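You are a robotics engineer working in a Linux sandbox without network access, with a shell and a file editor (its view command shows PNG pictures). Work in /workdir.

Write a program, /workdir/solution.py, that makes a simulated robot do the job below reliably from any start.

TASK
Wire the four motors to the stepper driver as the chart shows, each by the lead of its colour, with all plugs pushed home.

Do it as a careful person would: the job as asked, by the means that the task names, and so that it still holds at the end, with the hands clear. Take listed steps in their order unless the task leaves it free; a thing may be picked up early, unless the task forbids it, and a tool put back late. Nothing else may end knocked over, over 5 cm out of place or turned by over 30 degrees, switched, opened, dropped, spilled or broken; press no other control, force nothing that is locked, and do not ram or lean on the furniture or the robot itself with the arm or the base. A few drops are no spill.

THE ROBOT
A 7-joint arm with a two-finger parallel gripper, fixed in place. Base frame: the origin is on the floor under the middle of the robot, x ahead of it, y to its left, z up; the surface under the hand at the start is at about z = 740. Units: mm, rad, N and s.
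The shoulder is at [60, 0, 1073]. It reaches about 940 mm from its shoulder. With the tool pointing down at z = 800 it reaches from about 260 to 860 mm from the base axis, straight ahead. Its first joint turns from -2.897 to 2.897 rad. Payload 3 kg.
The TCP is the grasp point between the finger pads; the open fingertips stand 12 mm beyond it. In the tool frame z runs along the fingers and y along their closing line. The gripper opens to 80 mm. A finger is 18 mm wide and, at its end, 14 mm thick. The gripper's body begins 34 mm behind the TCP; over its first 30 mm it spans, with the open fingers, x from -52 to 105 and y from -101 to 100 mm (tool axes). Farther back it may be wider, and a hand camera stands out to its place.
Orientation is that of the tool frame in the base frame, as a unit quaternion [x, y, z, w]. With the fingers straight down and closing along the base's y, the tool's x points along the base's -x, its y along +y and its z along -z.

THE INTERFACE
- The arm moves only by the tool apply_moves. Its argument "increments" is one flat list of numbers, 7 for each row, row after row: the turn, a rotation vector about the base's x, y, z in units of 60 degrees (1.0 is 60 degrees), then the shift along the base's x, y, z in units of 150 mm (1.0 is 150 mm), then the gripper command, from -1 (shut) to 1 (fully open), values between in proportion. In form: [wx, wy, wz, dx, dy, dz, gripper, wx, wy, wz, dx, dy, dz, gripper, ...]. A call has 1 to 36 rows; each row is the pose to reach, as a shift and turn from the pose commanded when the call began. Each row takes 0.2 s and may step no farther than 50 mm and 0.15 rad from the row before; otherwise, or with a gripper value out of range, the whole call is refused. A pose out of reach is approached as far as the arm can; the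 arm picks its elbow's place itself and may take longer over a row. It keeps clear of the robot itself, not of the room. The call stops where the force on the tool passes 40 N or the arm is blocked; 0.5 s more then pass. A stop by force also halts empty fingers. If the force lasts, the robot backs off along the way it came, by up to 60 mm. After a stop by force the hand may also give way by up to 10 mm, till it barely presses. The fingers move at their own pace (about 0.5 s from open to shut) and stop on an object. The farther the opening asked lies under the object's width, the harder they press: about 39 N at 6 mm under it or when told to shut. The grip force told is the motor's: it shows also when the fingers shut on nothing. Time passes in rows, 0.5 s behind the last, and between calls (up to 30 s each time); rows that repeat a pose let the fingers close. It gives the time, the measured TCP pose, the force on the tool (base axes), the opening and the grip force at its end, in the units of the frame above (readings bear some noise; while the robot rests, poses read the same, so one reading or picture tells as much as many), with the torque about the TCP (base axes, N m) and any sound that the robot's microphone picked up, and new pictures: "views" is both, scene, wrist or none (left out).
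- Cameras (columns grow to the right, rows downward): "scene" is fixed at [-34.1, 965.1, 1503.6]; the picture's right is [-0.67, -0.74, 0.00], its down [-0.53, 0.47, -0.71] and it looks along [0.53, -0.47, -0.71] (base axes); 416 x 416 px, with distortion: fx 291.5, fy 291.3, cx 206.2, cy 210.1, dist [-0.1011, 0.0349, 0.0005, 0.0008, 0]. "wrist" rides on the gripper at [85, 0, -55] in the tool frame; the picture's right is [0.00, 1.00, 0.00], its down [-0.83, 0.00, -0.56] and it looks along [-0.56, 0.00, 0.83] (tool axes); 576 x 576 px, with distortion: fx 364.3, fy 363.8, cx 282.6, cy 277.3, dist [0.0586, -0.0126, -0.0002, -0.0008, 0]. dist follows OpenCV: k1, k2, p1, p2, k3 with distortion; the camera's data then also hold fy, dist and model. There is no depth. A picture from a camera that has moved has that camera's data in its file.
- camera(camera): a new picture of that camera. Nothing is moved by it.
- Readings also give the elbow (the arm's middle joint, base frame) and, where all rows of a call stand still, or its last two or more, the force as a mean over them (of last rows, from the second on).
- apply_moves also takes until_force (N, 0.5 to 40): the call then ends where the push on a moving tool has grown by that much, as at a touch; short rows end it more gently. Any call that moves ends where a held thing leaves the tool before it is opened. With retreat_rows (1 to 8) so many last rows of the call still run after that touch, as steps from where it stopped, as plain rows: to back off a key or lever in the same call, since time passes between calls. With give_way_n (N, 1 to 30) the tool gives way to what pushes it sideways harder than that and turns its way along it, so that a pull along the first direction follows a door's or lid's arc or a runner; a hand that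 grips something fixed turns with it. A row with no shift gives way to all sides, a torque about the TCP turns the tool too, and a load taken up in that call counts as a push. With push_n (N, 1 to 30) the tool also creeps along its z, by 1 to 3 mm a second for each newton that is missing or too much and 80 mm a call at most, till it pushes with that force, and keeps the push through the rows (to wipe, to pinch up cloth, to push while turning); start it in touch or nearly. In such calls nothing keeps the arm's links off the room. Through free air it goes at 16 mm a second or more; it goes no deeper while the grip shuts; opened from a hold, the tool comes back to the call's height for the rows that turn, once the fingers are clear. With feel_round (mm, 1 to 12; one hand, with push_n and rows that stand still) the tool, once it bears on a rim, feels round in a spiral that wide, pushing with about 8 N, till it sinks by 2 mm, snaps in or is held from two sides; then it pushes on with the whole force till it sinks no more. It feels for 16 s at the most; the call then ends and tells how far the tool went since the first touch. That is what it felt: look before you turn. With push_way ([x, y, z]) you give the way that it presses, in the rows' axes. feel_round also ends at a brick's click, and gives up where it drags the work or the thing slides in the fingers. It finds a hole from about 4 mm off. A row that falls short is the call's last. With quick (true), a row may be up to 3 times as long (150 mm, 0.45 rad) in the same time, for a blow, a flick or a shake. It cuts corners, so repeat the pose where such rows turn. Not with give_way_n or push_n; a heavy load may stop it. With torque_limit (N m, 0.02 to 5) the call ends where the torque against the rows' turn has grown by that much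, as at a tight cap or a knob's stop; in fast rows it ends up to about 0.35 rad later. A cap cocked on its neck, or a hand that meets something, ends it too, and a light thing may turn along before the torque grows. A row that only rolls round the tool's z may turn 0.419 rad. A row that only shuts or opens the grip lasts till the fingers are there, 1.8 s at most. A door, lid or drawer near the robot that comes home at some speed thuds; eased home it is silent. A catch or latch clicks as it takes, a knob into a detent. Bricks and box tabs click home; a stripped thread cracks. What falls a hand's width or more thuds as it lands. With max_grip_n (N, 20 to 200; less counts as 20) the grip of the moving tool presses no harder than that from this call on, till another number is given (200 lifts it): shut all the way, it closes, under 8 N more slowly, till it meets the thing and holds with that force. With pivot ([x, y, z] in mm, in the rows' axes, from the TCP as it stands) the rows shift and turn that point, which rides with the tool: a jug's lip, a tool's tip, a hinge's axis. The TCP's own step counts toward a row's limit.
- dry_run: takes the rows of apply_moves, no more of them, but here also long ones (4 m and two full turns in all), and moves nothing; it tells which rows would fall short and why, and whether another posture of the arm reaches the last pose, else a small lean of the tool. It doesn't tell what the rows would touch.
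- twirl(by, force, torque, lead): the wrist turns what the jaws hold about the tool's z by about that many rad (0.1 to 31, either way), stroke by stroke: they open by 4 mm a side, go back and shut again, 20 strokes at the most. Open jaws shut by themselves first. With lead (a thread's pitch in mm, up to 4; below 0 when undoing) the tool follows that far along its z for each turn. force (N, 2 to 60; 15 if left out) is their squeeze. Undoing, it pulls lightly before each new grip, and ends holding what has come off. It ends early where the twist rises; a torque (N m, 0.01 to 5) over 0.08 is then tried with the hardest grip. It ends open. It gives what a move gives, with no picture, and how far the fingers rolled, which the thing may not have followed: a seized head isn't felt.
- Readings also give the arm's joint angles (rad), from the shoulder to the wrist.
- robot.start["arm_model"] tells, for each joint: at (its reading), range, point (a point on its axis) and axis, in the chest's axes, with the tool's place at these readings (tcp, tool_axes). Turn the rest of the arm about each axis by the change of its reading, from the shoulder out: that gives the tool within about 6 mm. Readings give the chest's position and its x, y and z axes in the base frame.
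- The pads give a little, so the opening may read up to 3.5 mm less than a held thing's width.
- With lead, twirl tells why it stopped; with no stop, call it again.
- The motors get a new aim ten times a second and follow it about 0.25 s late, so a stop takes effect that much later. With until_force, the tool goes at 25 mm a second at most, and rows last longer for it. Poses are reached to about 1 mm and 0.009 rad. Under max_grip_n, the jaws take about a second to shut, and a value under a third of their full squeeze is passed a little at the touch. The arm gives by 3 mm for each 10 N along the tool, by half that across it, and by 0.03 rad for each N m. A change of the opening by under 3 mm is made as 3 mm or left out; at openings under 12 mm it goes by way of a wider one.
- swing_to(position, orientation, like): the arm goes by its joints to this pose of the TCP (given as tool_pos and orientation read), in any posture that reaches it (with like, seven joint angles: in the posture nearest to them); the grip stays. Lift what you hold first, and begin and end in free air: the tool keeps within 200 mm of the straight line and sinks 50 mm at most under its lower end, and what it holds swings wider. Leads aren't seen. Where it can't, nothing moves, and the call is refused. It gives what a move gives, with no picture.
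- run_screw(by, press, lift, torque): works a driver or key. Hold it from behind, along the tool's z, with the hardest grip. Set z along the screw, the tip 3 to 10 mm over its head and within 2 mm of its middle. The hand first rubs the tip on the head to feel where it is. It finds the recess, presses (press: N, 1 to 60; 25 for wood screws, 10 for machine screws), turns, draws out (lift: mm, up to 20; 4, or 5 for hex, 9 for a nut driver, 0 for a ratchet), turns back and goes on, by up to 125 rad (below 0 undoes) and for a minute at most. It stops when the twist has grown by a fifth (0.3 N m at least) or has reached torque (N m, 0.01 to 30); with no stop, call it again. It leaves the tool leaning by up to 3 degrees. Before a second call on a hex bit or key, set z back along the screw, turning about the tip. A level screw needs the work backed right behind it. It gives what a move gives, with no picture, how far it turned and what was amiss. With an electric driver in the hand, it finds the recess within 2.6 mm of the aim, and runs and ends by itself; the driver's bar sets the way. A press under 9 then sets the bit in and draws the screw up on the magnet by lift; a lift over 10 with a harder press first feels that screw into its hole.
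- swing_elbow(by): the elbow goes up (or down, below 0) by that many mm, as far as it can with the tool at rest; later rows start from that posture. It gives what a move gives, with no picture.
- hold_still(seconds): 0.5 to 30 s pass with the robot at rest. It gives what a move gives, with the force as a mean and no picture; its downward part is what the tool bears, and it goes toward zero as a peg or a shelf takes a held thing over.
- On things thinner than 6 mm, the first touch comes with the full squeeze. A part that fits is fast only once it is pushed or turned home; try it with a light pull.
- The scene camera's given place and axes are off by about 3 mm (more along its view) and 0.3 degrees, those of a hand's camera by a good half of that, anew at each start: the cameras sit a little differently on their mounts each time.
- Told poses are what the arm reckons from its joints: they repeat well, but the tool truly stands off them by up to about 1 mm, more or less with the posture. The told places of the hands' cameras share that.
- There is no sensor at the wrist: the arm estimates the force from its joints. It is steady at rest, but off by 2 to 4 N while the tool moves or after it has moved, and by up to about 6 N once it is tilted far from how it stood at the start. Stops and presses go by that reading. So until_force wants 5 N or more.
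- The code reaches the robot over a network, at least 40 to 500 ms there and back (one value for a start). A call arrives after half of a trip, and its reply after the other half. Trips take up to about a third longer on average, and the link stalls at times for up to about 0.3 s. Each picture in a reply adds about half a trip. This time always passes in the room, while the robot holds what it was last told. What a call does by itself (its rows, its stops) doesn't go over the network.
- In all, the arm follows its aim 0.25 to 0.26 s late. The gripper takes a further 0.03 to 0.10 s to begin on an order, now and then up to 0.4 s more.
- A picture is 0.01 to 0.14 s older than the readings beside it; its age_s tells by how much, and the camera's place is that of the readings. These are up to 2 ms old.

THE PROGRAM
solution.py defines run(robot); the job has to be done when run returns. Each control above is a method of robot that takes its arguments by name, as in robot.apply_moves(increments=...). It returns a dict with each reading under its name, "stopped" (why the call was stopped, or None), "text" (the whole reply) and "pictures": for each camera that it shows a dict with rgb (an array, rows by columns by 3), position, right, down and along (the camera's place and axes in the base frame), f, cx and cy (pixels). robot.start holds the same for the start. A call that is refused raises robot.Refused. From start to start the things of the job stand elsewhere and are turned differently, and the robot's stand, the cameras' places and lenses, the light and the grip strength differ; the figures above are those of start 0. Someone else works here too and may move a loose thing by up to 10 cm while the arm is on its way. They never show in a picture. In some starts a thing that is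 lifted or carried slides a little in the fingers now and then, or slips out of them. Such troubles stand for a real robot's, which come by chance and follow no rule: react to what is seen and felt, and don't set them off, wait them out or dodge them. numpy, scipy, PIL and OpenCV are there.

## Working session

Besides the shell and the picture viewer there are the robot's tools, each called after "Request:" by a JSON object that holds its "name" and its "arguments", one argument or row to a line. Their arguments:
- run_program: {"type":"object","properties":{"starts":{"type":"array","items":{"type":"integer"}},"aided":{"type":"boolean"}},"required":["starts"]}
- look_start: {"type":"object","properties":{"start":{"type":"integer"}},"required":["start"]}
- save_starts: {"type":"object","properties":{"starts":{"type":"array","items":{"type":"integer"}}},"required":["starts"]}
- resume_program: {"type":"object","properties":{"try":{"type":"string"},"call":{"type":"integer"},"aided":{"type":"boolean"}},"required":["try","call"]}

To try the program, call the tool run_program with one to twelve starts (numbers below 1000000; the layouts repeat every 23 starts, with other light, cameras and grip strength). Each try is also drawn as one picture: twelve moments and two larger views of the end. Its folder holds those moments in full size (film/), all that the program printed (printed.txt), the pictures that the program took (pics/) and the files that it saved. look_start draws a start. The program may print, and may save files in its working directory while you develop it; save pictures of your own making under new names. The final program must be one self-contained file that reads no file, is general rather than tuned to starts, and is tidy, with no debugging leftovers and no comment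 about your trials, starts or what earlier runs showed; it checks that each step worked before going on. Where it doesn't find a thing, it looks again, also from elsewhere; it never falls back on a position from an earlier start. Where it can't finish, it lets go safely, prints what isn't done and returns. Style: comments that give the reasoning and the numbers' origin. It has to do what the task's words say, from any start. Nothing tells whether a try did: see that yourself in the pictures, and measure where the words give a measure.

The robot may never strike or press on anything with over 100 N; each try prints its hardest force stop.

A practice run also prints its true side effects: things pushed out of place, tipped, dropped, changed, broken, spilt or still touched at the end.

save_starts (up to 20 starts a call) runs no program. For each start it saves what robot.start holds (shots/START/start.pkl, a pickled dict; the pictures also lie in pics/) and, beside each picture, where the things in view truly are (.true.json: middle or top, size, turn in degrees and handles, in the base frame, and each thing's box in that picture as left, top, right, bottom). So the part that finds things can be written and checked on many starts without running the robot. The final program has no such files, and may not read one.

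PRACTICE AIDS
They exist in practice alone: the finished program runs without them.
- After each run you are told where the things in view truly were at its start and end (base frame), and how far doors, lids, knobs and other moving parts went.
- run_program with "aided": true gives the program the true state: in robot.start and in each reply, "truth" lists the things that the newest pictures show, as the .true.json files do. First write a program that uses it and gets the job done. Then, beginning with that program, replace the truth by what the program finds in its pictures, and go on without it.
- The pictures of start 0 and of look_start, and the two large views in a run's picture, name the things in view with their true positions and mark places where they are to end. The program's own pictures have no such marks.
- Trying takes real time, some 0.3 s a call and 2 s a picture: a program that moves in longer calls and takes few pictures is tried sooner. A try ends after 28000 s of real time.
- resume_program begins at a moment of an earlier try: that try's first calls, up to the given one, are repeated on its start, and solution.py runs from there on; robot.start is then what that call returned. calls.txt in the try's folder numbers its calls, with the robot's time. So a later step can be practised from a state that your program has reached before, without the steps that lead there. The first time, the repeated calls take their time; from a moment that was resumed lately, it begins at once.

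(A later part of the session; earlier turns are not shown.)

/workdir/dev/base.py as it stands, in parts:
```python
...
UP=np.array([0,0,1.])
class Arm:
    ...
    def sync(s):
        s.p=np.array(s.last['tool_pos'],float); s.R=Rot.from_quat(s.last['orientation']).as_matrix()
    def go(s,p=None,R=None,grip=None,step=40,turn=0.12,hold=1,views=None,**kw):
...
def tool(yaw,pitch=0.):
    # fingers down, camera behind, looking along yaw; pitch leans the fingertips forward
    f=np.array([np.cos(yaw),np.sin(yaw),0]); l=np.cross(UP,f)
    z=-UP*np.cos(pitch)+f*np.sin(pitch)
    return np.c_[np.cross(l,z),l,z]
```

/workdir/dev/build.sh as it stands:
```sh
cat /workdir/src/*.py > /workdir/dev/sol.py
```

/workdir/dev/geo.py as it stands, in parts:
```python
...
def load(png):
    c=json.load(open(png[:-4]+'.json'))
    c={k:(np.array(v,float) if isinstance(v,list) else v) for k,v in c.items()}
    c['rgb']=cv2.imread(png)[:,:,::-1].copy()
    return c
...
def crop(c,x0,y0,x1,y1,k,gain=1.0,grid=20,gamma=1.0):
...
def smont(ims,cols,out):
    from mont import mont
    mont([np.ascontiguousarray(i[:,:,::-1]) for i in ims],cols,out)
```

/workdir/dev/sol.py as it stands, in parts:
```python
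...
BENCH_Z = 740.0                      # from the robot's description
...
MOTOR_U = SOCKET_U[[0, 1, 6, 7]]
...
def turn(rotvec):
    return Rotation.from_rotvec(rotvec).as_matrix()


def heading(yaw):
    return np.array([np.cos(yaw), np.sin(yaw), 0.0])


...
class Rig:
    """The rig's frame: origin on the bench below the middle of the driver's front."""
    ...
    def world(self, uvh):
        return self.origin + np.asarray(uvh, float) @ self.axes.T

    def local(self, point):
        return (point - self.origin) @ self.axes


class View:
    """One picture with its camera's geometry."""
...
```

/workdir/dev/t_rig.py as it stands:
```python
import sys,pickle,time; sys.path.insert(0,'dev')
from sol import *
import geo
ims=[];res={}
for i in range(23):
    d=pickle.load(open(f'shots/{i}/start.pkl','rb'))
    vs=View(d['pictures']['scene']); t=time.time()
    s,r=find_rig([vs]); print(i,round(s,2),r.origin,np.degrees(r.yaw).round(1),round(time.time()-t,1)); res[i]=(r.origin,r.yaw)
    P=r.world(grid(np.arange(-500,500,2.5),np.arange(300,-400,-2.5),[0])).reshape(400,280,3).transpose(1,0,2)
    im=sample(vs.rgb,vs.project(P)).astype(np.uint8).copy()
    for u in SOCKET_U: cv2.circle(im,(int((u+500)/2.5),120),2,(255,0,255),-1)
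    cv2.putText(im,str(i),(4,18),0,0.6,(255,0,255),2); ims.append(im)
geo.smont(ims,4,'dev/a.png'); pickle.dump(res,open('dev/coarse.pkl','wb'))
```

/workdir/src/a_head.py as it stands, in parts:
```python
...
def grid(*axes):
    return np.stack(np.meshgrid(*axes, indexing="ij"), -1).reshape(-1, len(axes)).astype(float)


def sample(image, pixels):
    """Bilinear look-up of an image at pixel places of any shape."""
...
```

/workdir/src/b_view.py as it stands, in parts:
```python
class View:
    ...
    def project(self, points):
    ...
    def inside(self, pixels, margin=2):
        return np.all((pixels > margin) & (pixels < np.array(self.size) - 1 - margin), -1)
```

View /workdir/dev/a.png

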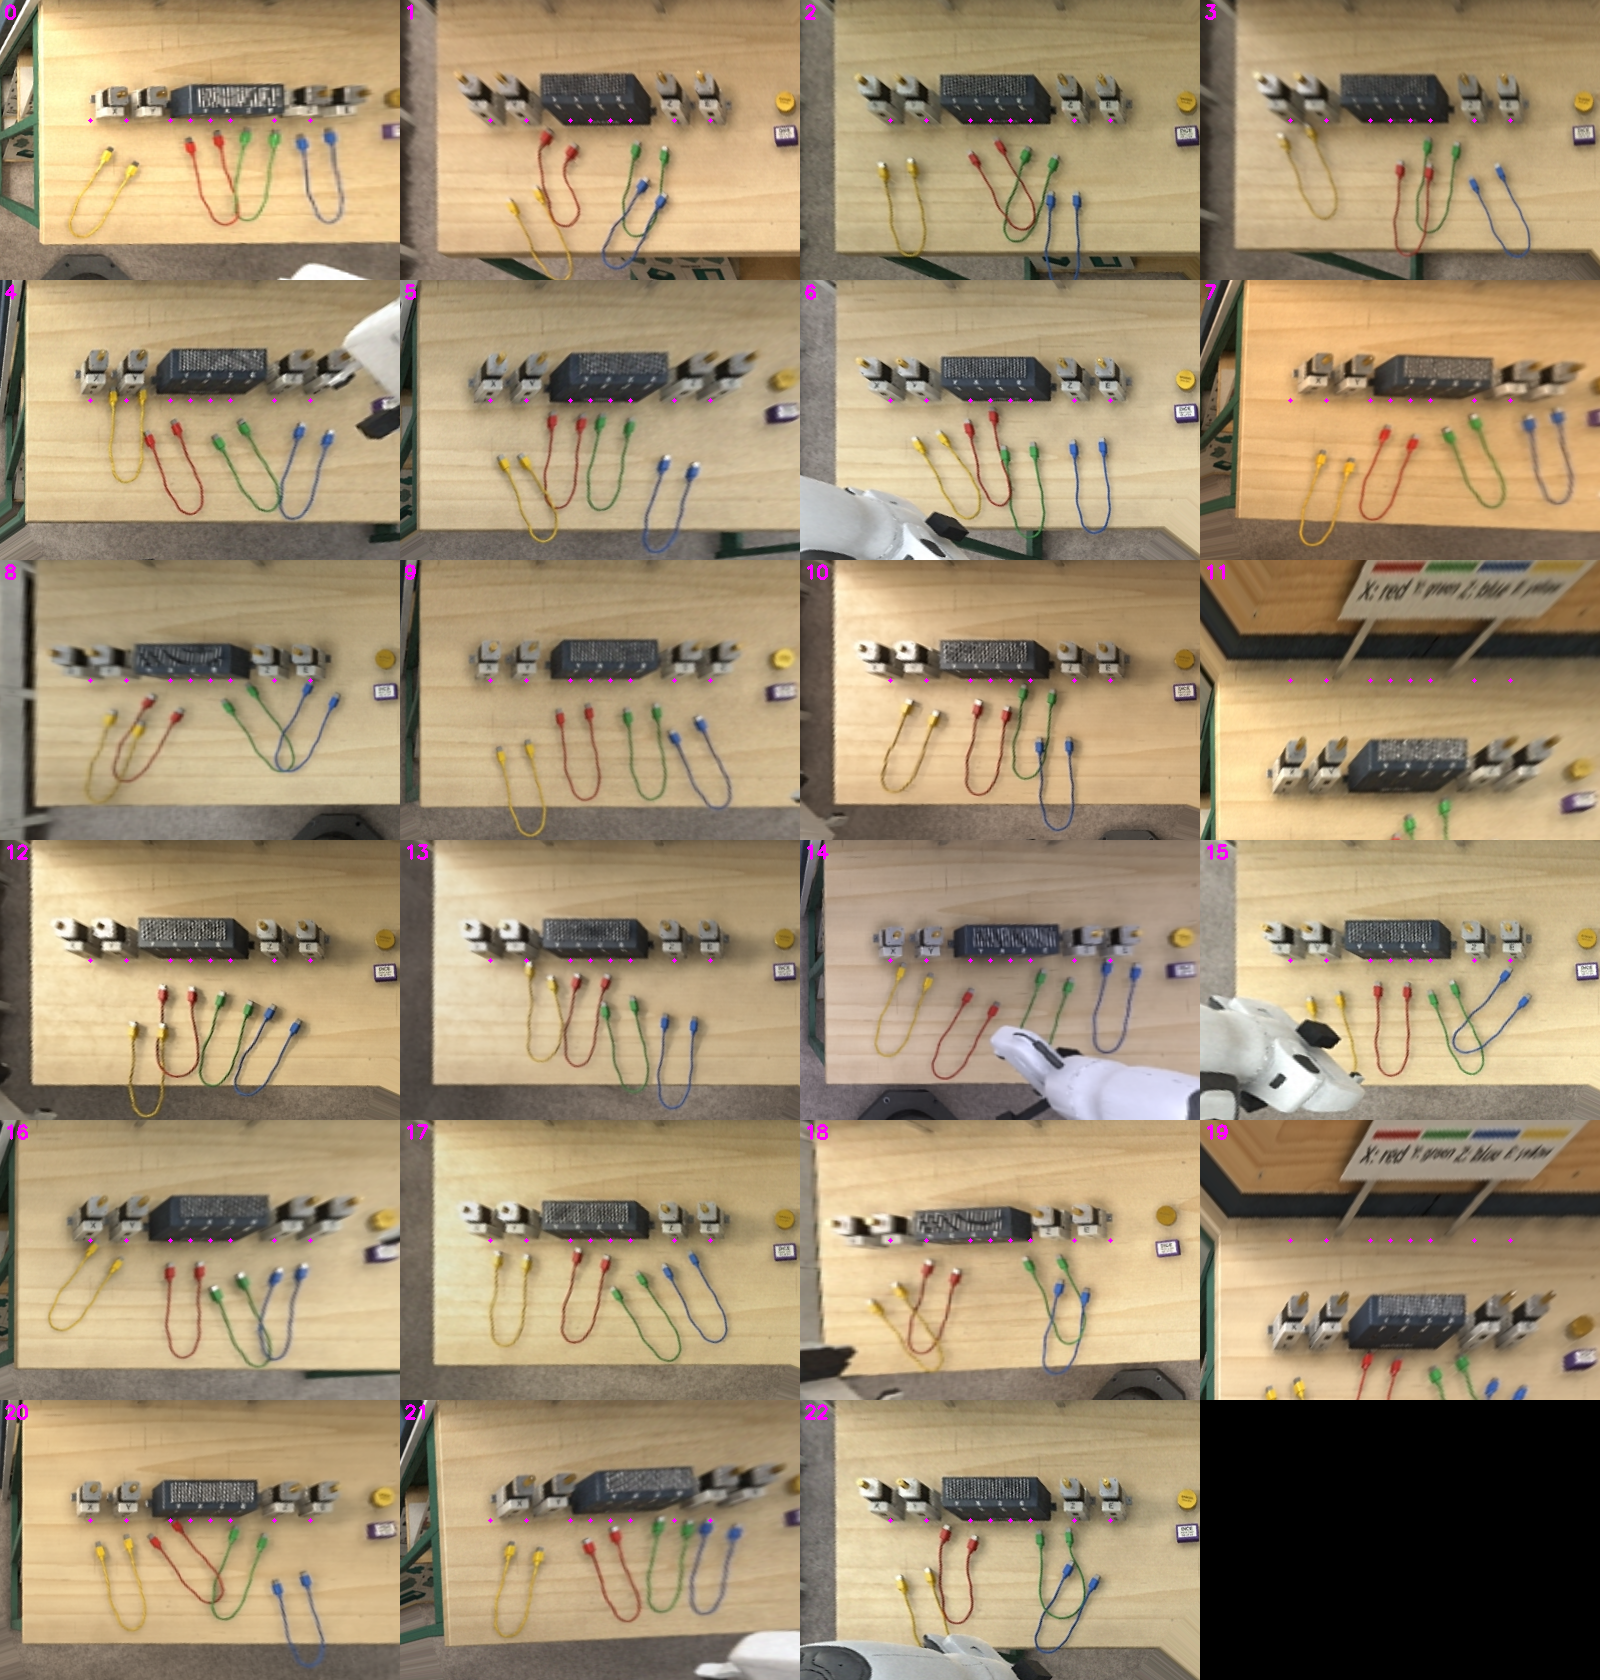

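```bash
cd /workdir; cat dev/base.py > solution.py; cat >> solution.py <<'E'
def run(robot):
    a=Arm(robot)
    yaw=np.radians(45.0); v=np.array([np.cos(yaw),np.sin(yaw),0]); u=np.array([v[1],-v[0],0])
    o=np.array([533.7,562.9,740])
    def probe(p,R,z0,z1):
        a.go(np.r_[a.p[:2],max(z0,a.p[2])]); a.go(np.r_[p[:2],z0],R,hold=2); a.sync()
        r=a.go(np.r_[p[:2],z1],step=4,until_force=5,hold=0)
        z=r['tool_pos'][2]-740; st=r['stopped']
        a.go(np.r_[p[:2],z0],hold=1); a.sync()
        return round(z,1) if st else None
    R=tool(yaw,0)
    a.go(o+UP*200,R,grip=-1)
    import io,contextlib
    def q(*k):
        with contextlib.redirect_stdout(io.StringIO()): return probe(*k)
    for name,(du,dv) in dict(table=(0,-250),shaft=(-275,45),motortop=(-275-25,45),block=(-275,4),drvfront=(0,-2),fins=(0,40)).items():
        if name=='table': du,dv=-120,-200
        print(name,q(o+u*du+v*dv,R,740+115,745),flush=True)
    # shaft of motor X at tool (x,y); fingers stand left/front of the rig
    P=o-u*275+v*45
    for yy,pts in [(135,[(0,y) for y in (40,60,80,95,105,115)]),(0,[])]:
        pass
    R=tool(yaw-np.pi/2,0)   # heading +u: the shaft is ahead (-x) or to the left (+y)
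    for x,y in [(-45,0),(-52,0),(-60,0),(-68,0),(0,45),(0,60),(0,80),(0,95),(0,105),(0,113),(-20,60),(-30,60),(-40,60),(-50,60),(-60,60),(-20,90),(-30,90),(-40,90),(-50,90),(-40,35),(-50,35),(-30,105)]:
        p=P-R[:,0]*x-R[:,1]*y
        print('x,y',x,y,'tcp h',q(p,R,740+75,740+16),flush=True)
    a.go(a.p+UP*80)
    R=tool(yaw+np.pi/2,0)   # heading -u: the camera is over the shaft
    for x,y in [(45,0),(60,0),(75,0),(90,0),(100,0),(110,0),(120,0),(90,-20),(90,-30),(90,-40),(60,-20),(60,-35),(30,-60),(40,-60),(0,-60),(0,-90),(0,-105),(-30,-60),(-40,-60),(-50,-60)]:
        p=P-R[:,0]*x-R[:,1]*y
        print('x,y',x,y,'tcp h',q(p,R,740+75,740+16),flush=True)
    a.go(a.p+UP*80,views='scene')
E
python3 -c "
import sys; sys.path.insert(0,'dev')
from geo import *
L=lambda n: load(f'shots/{n}/pics/000_scene.png')
smont([crop(L(4),180,60,320,200,4,grid=0),crop(L(12),10,70,150,210,4,grid=0),crop(L(19),270,20,410,160,4,grid=0),crop(L(18),50,70,190,210,4,grid=0),crop(L(21),276,100,416,240,4,grid=0),crop(L(16),190,50,330,190,4,grid=0)],3,'dev/a.png')
"
```

```text
(no output)
```

Request:
{"name": "run_program", "arguments": {
  "starts": [0]
}}

```text
start 0: the program ran to its end; ended at 278 s after 209 calls; force stops 10, the hardest at 56 N; side effects: none; picture: runs/006_start0/film.png
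truly, at the start (base frame, mm): motor lead middle [409.0, 433.0, 744.0]; lead plug middle [438.0, 559.0, 747.0], turned -30.0 degrees; lead plug middle [499.0, 521.0, 747.0], turned -31.0 degrees; motor lead middle [478.0, 378.0, 744.0]; lead plug middle [553.0, 478.0, 747.0], turned -56.0 degrees; lead plug middle [600.0, 423.0, 747.0], turned -51.0 degrees; motor lead middle [603.0, 245.0, 743.0]; lead plug middle [640.0, 367.0, 747.0], turned -33.0 degrees; lead plug middle [700.0, 328.0, 747.0], turned -33.0 degrees; motor lead middle [167.0, 625.0, 743.0]; lead plug middle [277.0, 691.0, 747.0], turned -75.0 degrees; lead plug middle [295.0, 621.0, 747.0], turned -75.0 degrees
truly, at the end (base frame, mm): motor lead middle [409.0, 433.0, 744.0]; lead plug middle [438.0, 559.0, 747.0], turned -30.0 degrees; lead plug middle [499.0, 521.0, 747.0], turned -31.0 degrees; motor lead middle [478.0, 378.0, 744.0]; lead plug middle [553.0, 478.0, 747.0], turned -56.0 degrees; lead plug middle [600.0, 423.0, 747.0], turned -51.0 degrees; motor lead middle [603.0, 245.0, 743.0]; lead plug middle [640.0, 367.0, 747.0], turned -33.0 degrees; lead plug middle [700.0, 328.0, 747.0], turned -33.0 degrees; motor lead middle [167.0, 625.0, 743.0]; lead plug middle [277.0, 691.0, 747.0], turned -75.0 degrees; lead plug middle [295.0, 621.0, 747.0], turned -75.0 degrees
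table 12.4
shaft None
motortop None
block None
drvfront 74.3
fins 80.3
x,y -45 0 tcp h 95.0
x,y -52 0 tcp h 95.1
x,y -60 0 tcp h 95.4
x,y -68 0 tcp h 95.3
x,y 0 45 tcp h 95.5
x,y 0 60 tcp h 95.8
x,y 0 80 tcp h 96.6
x,y 0 95 tcp h 97.2
x,y 0 105 tcp h 45.3
x,y 0 113 tcp h 29.5
x,y -20 60 tcp h 48.3
x,y -30 60 tcp h None
x,y -40 60 tcp h None
x,y -50 60 tcp h None
x,y -60 60 tcp h None
x,y -20 90 tcp h 49.0
x,y -30 90 tcp h 29.4
x,y -40 90 tcp h None
x,y -50 90 tcp h None
x,y -40 35 tcp h None
x,y -50 35 tcp h None
x,y -30 105 tcp h 29.2
x,y 45 0 tcp h None
x,y 60 0 tcp h None
x,y 75 0 tcp h None
x,y 90 0 tcp h None
x,y 100 0 tcp h None
x,y 110 0 tcp h None
x,y 120 0 tcp h None
x,y 90 -20 tcp h None
x,y 90 -30 tcp h None
x,y 90 -40 tcp h None
x,y 60 -20 tcp h None
x,y 60 -35 tcp h None
x,y 30 -60 tcp h 49.2
x,y 40 -60 tcp h None
x,y 0 -60 tcp h 57.0
x,y 0 -90 tcp h 22.5
x,y 0 -105 tcp h None
x,y -30 -60 tcp h None
x,y -40 -60 tcp h 49.0
x,y -50 -60 tcp h 49.0
```

View /workdir/dev/a.png

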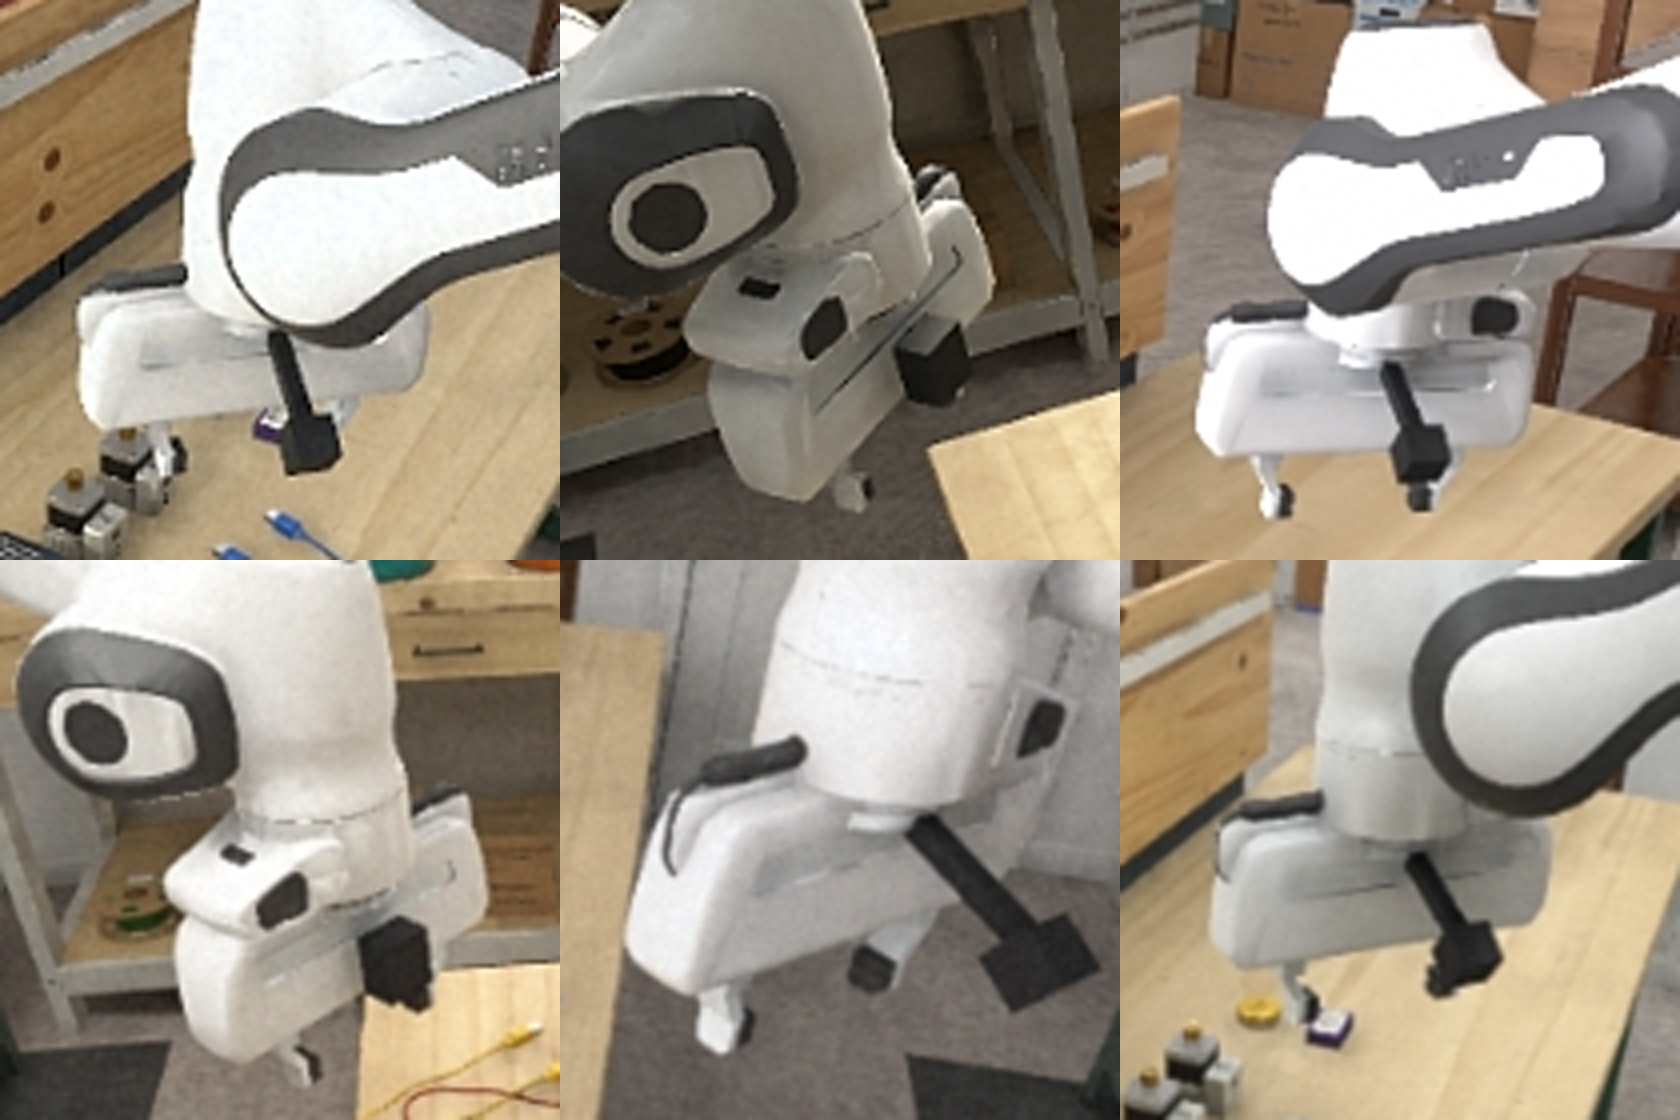

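```bash
cd /workdir; cat dev/base.py > solution.py; cat >> solution.py <<'E'
def run(robot):
    a=Arm(robot)
    yaw=np.radians(45.0); v=np.array([np.cos(yaw),np.sin(yaw),0]); u=np.array([v[1],-v[0],0])
    o=np.array([533.7,562.9,740])
    import io,contextlib
    def touch(p):
        back=a.p.copy()
        with contextlib.redirect_stdout(io.StringIO()):
            r=a.go(p,step=3,until_force=5,hold=0)
        q=np.array(r['tool_pos'])-o; st=r['stopped']
        a.go(back,step=20,hold=2); a.sync()
        return np.round([q@u,q@v,q[2]],1),bool(st),r['force']
    p=o+u*420-v*190
    a.go(p+UP*200,tool(yaw,0),grip=-1+24/40)
    for pt in (0,12,20,28,36,45,-20,-35):
        a.go(p+UP*75,tool(yaw,np.radians(pt)),hold=2)
        print('table pitch',pt,touch(p+UP*5),flush=True)
    for roll in (20,30,45):
        a.go(p+UP*100,Rot.from_rotvec(v*np.radians(roll)).as_matrix()@tool(yaw,0),hold=2)
        print('table roll',roll,touch(p+UP*5),flush=True)
    a.go(p+UP*150,tool(yaw,0),grip=-1)
    for dy,pt in [(0,0),(0,12),(0,25),(20,0),(20,12),(20,25),(45,12),(45,25),(-45,12),(90,12)]:
        p=o-u*30-v*(70 if abs(dy)<30 else 105 if abs(dy)<60 else 120)
        a.go(np.r_[a.p[:2],860]); a.go(p+UP*120,tool(yaw+np.radians(dy),np.radians(pt)))
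        a.go(p+UP*18,step=20,hold=2)
        print('driver yaw',dy,'pitch',pt,touch(o-u*30-v*5+UP*18),flush=True)
    a.go(a.p+UP*100)
E
```

```text
(no output)
```

Request:
{"name": "run_program", "arguments": {
  "starts": [0]
}}

```text
start 0: the program ran to its end; ended at 207 s after 86 calls; force stops 1, the hardest at 40 N; side effects: none; picture: runs/007_start0/film.png
truly, at the start (base frame, mm): motor lead middle [409.0, 433.0, 744.0]; lead plug middle [438.0, 559.0, 747.0], turned -30.0 degrees; lead plug middle [499.0, 521.0, 747.0], turned -31.0 degrees; motor lead middle [478.0, 378.0, 744.0]; lead plug middle [553.0, 478.0, 747.0], turned -56.0 degrees; lead plug middle [600.0, 423.0, 747.0], turned -51.0 degrees; motor lead middle [603.0, 245.0, 743.0]; lead plug middle [640.0, 367.0, 747.0], turned -33.0 degrees; lead plug middle [700.0, 328.0, 747.0], turned -33.0 degrees; motor lead middle [167.0, 625.0, 743.0]; lead plug middle [277.0, 691.0, 747.0], turned -75.0 degrees; lead plug middle [295.0, 621.0, 747.0], turned -75.0 degrees
truly, at the end (base frame, mm): motor lead middle [409.0, 433.0, 744.0]; lead plug middle [438.0, 559.0, 747.0], turned -30.0 degrees; lead plug middle [499.0, 521.0, 747.0], turned -31.0 degrees; motor lead middle [478.0, 378.0, 744.0]; lead plug middle [553.0, 478.0, 747.0], turned -56.0 degrees; motor lead middle [167.0, 625.0, 743.0]; lead plug middle [277.0, 691.0, 747.0], turned -75.0 degrees; lead plug middle [295.0, 621.0, 747.0], turned -75.0 degrees
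table pitch 0 (array([ 419.9, -190.4,   12.3]), True, [-0.9, 0.3, 1.8])
table pitch 12 (array([ 419.7, -189.7,   13.7]), True, [0.4, -1.5, 2.3])
table pitch 20 (array([ 419.7, -189.6,   14.5]), True, [0.0, -0.8, 0.3])
table pitch 28 (array([ 420.2, -189.7,   15. ]), True, [0.4, -0.7, 0.6])
table pitch 36 (array([ 419.8, -189.4,   15.4]), True, [1.4, 0.2, -0.6])
table pitch 45 (array([ 420.2, -189.8,   32.5]), True, [1.0, 0.2, 1.4])
table pitch -20 (array([ 420. , -189.4,   14.6]), True, [-1.5, -2.2, 1.2])
table pitch -35 (array([ 419.6, -189.6,   15.1]), True, [-1.8, -1.3, 2.1])
table roll 20 (array([ 419.7, -189.8,   20.4]), True, [-0.6, -1.5, 0.9])
table roll 30 (array([ 420.2, -189.5,   23.9]), True, [-0.7, -0.1, 1.2])
table roll 45 (array([ 419.8, -189.9,   41.1]), True, [-1.1, -0.7, 1.0])
driver yaw 0 pitch 0 (array([-30. , -36.5,  18.2]), True, [-0.7, -2.3, 0.1])
driver yaw 0 pitch 12 (array([-29.6, -11.7,  18.8]), True, [-1.1, -1.3, 0.1])
driver yaw 0 pitch 25 (array([-29.2, -14.2,  18.9]), True, [-0.2, -1.2, 1.2])
driver yaw 20 pitch 0 (array([-30.3, -49.1,  18.3]), True, [-1.2, -0.4, -0.3])
driver yaw 20 pitch 12 (array([-30.3, -40.8,  17.4]), True, [-1.3, -1.0, -0.3])
driver yaw 20 pitch 25 (array([-29.3, -31.3,  17.6]), True, [1.1, -0.9, -1.1])
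driver yaw 45 pitch 12 (array([-30.3, -73.9,  18.5]), True, [-1.5, -3.6, 0.8])
driver yaw 45 pitch 25 (array([-30.3, -66.4,  18.4]), True, [0.1, -0.6, 0.0])
driver yaw -45 pitch 12 (array([-29.8, -71.9,  18.7]), True, [-1.7, -2.0, -0.5])
driver yaw 90 pitch 12 (array([ -30.5, -101.2,   18.1]), True, [-2.4, -1.0, -0.2])
```

```bash
cd /workdir; cat > src/d_rig.py <<'E'

def search_rig(views, centre, half, step, yaws):
    """Best place and heading of the rig on a grid, by its look from afar; returns (score, rig).

    The driver (220 x 68 x 62) is dark and cold, the motors are grey, and bright warm wood lies on all four
    sides. The worst of the four sides counts, so that a dark stripe or a box at an edge doesn't pass.
    """
    offsets = np.arange(-half - 450, half + 450, step)
    count = len(offsets)
    floor = grid(centre[0] + offsets, centre[1] + offsets, [BENCH_Z])
    warmth, light = {}, {}
    for h in (0, 8, 32, 54):
        total, seen = np.zeros((len(floor), 2), np.float32), np.zeros(len(floor), np.float32)
        for view in views:
            log = np.log(cv2.GaussianBlur(view.rgb, (0, 0), 1.0) + 12)
            cues = np.stack([3 * np.clip(log[..., 0] - log[..., 2], -0.1, 0.5), log[..., 1]], -1)
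            pixels = view.project(floor + h * UP)
            visible = view.inside(pixels)
            total += sample(cues, pixels) * visible[:, None]
            seen += visible
        warmth[h], light[h] = np.where(seen > 0, total.T / np.maximum(seen, 1), np.nan)
    driver = grid(np.linspace(-102, 102, 13), [8, 60])
    motors = grid(np.r_[MOTOR_U - 12, MOTOR_U + 12], [14, 55])
    sides = [grid(np.arange(-300, 301, 40), [-45]), grid(np.arange(-300, 301, 40), [150]),
             grid([-345], [-20, 0, 20]), grid([345], [-20, 0, 20])]
    reach = np.linalg.norm(floor[:, :2], axis=1)
    allowed = (np.abs(floor[:, :2] - centre[:2]).max(1) <= half) & (reach > 400) & (reach < 1000)
    best = -np.inf, None
    for yaw in yaws:
        frame = Rig([0, 0, 0], yaw)
        cells = np.flatnonzero(allowed & (floor @ frame.v > 0.75 * reach))     # the sockets face the robot
        if not len(cells):
            continue

        def mean(layer, points):
            shifts = np.round(points @ frame.axes[:2, :2].T / step).astype(int) @ [count, 1]
            values = layer[cells[:, None] + shifts]
            known = np.isfinite(values).sum(1)
            return np.where(known > 0.6 * len(points), np.nansum(values, 1) / np.maximum(known, 1), np.nan)

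        wood = np.array([mean(warmth[0], side) + mean(light[0], side) for side in sides])
        dark = np.mean([mean(warmth[h], driver) + mean(light[h], driver) for h in (8, 32, 54)], 0)
        grey = np.mean([mean(warmth[h], motors) for h in (8, 32)], 0) - mean(warmth[0], sides[0])
        score = np.nan_to_num(0.5 * (wood.min(0) + wood.mean(0)) - dark - 0.5 * grey, nan=-np.inf)
        k = np.argmax(score)
        if score[k] > best[0]:
            best = score[k], Rig(floor[cells[k]], yaw)
    return best


def find_rig(views, near=None):
    """Search all that is within reach (or the surroundings of an earlier find), then refine."""
    if near is None:
        score, near = search_rig(views, np.zeros(2), 1000, 10, np.radians(np.arange(-180, 180, 4)))
        if near is None:
            return score, None
    score, near = search_rig(views, near.origin, 80, 5, near.yaw + np.radians(np.arange(-8, 9, 1.0)))
    return score, near

E
sh dev/build.sh; python3 dev/t_rig.py > dev/o.txt; paste - - - < dev/o.txt; python3 -c "
import cv2; a=cv2.imread('/workdir/dev/a.png'); import numpy as np
a=np.concatenate([a[r*280+50:r*280+170] for r in range(6)]); cv2.imwrite('/workdir/dev/a.png',a)"
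```

```text
0 1.95 [545. 560. 740.] 45.0 2.4	1 2.25 [555. 535. 740.] 45.0 2.3	2 2.3 [495. 465. 740.] 45.0 2.2
3 2.21 [600. 420. 740.] 45.0 2.4	4 2.1 [545. 420. 740.] 42.0 2.1	5 2.14 [550. 480. 740.] 45.0 2.5
6 2.18 [595. 485. 740.] 45.0 2.3	7 1.49 [590. 520. 740.] 47.0 2.6	8 2.03 [530. 495. 740.] 47.0 2.4
9 2.14 [555. 495. 740.] 45.0 2.3	10 1.78 [420. 540. 740.] 45.0 2.1	11 2.06 [475. 500. 740.] 42.0 2.3
12 1.65 [495. 615. 740.] 43.0 2.1	13 1.89 [460. 570. 740.] 43.0 2.2	14 1.97 [515. 515. 740.] 46.0 2.2
15 2.12 [565. 460. 740.] 44.0 2.4	16 2.1 [545. 420. 740.] 43.0 2.3	17 1.66 [630. 470. 740.] 45.0 2.5
18 1.86 [500. 520. 740.] 48.0 2.1	19 2.3 [545. 480. 740.] 45.0 2.9	20 2.07 [550. 560. 740.] 45.0 2.6
21 1.8 [555. 540. 740.] 44.0 2.7	22 2.06 [600. 500. 740.] 43.0 2.3	
```

View /workdir/dev/a.png

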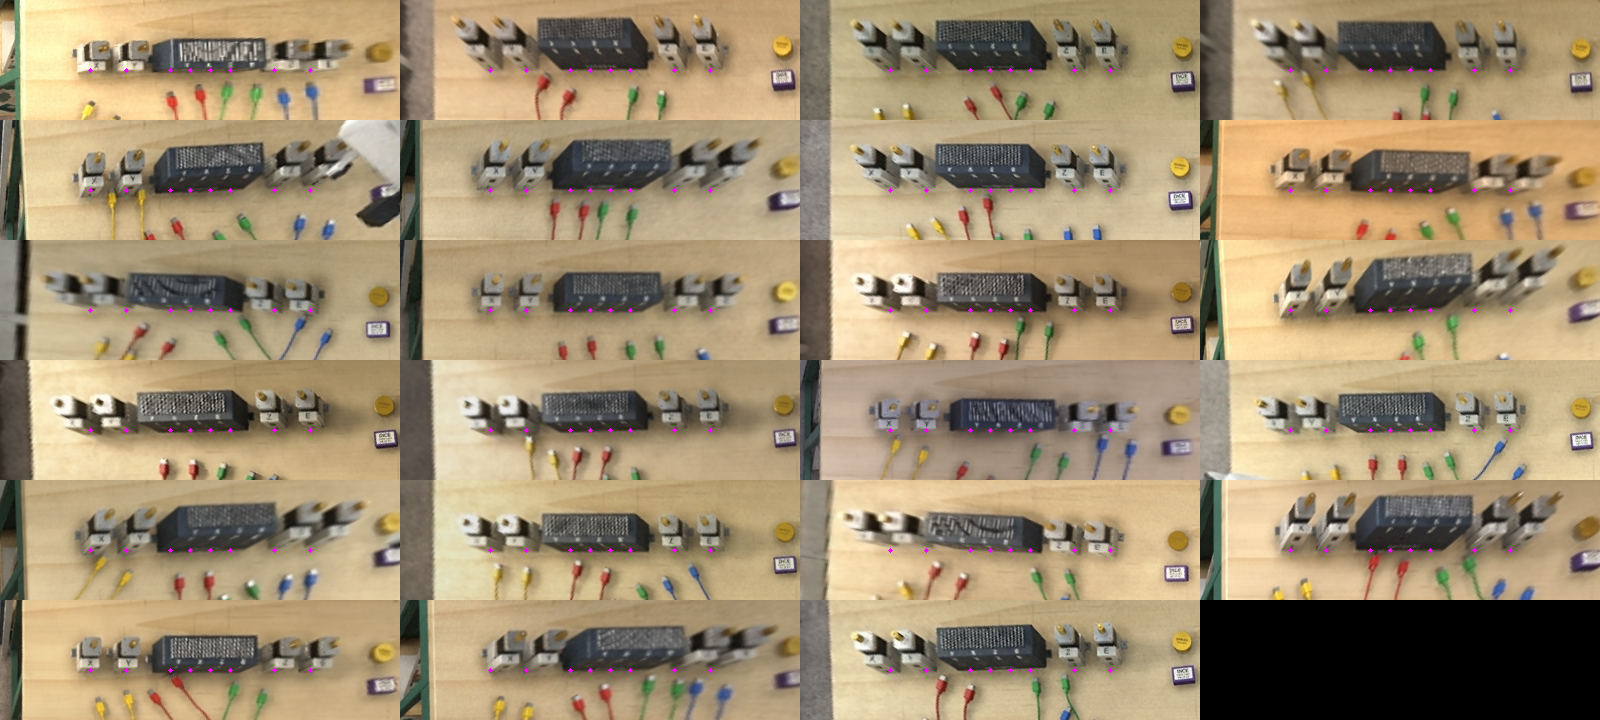

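```bash
cd /workdir; cat > src/c_arm.py <<'E'

def tool_axes(yaw, pitch=0.0, roll=0.0):
    """Tool orientation with the camera behind the fingers, looking along yaw.

    pitch (degrees) leans the fingertips forward, roll (degrees) turns the hand about the heading.
    """
    ahead = heading(yaw)
    left = np.cross(UP, ahead)
    z = -UP * np.cos(np.radians(pitch)) + ahead * np.sin(np.radians(pitch))
    return turn(ahead * np.radians(roll)) @ np.stack([np.cross(left, z), left, z], 1)


class Arm:
    """Moves to absolute poses. The robot's rows count from the last commanded pose, so that is tracked."""

    def __init__(self, robot):
        self.robot, self.reply, self.opening = robot, robot.start, 80.0
        self.heard, self.stopped = "", None
        self.anchor()

    @property
    def position(self):
        return np.array(self.reply["tool_pos"], float)

    @property
    def axes(self):
        return Rotation.from_quat(self.reply["orientation"]).as_matrix()

    @property
    def force(self):
        return np.array(self.reply.get("mean force", self.reply["force"]), float)

    @property
    def width(self):
        return self.reply["grip_width"]

    def anchor(self):
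        """In free air, and after a stop, the tool stands where it was told."""
        self.aim, self.aim_axes = self.position, self.axes

    def move(self, position=None, axes=None, opening=None, step=40.0, rest=1, pressing=False, **options):
        """Go straight to a pose, step mm a row, and rest there for some rows. False if stopped on the way."""
        position = self.aim if position is None else np.asarray(position, float)
        axes = self.aim_axes if axes is None else axes
        self.opening = self.opening if opening is None else opening
        self.heard = ""
        while True:
            shift = position - self.aim
            spin = Rotation.from_matrix(axes @ self.aim_axes.T).as_rotvec()
            count = int(np.ceil(max(np.linalg.norm(shift) / step, np.linalg.norm(spin) / 0.13, 1e-6)))
            last = count + rest <= 36
            shares = np.minimum(np.arange(1, count + rest + 1 if last else 31) / count, 1.0)
            rows = [np.r_[share * spin / (np.pi / 3), share * shift / 150, self.opening / 40 - 1] for share in shares]
            extra = {key: value for key, value in options.items() if last or key != "views"}
            self.reply = self.robot.apply_moves(increments=np.ravel(rows).tolist(), **extra)
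            self.heard += str(self.reply.get("heard", ""))
            self.aim, self.aim_axes = self.aim + shares[-1] * shift, turn(shares[-1] * spin) @ self.aim_axes
            self.stopped = self.reply["stopped"]
            if self.stopped or (last and not pressing):
                self.anchor()
            if self.stopped or last:
                return not self.stopped

E
sh dev/build.sh; cat dev/sol.py > solution.py; cat >> solution.py <<'E'
import pickle
CAM=np.array([85,0,-55.])
def run(robot):
    a=Arm(robot); D={}
    s,rig=find_rig([View(robot.start['pictures']['scene'])])
    def look(name,cam,yaw,pitch,roll=0):
        R=tool_axes(yaw,pitch,roll); ok=a.move(cam-R@CAM,R,views='wrist',rest=2)
        p=dict(a.reply['pictures']['wrist']); p['tool']=(a.position,a.axes); p['truth']=a.reply.get('truth'); D[name]=p
        print(name,ok,a.stopped,np.round(a.position-(cam-R@CAM),1),np.round(a.reply['joint angles'],2))
        return View(p)
    a.move(opening=80)
    v=look('over',rig.world([0,-190,450]),rig.yaw,-20)
    s,rig=find_rig([v],rig); print(s,rig.origin,np.degrees(rig.yaw)); D['rig']=(rig.origin,rig.yaw)
    look('chart',rig.world([0,-210,270]),rig.yaw,38)
    look('surveyL',rig.world([-190,-170,330]),rig.yaw,-22)
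    look('sockL2',rig.world([-260,-170,140]),rig.yaw-0.45,14)
    look('sockL',rig.world([-170,-190,140]),rig.yaw,18)
    look('sockR',rig.world([170,-190,140]),rig.yaw,18)
    look('sockR2',rig.world([260,-170,140]),rig.yaw+0.45,14)
    look('surveyR',rig.world([190,-170,330]),rig.yaw,-22)
    T=[t for n in ('surveyR','surveyL') for t in D[n]['truth'] if t['name']=='lead plug']
    T=list({tuple(t['centre']):t for t in T}.values()); T.sort(key=lambda t:-rig.local(np.array(t['centre']))[0])
    for k in (0,3,4,len(T)-1):
        t=T[k]; c=np.array(t['centre']); y=np.radians(t['yaw']+90); f=heading(y); l=np.cross(UP,f)
        look(f'p{k}a',c-f*35+UP*185,y,-18)
        look(f'p{k}b',c-f*95+UP*150+l*45,y,0)
    pickle.dump(D,open('data.pkl','wb'))
    print(a.reply.keys())
E
```

```text
(no output)
```

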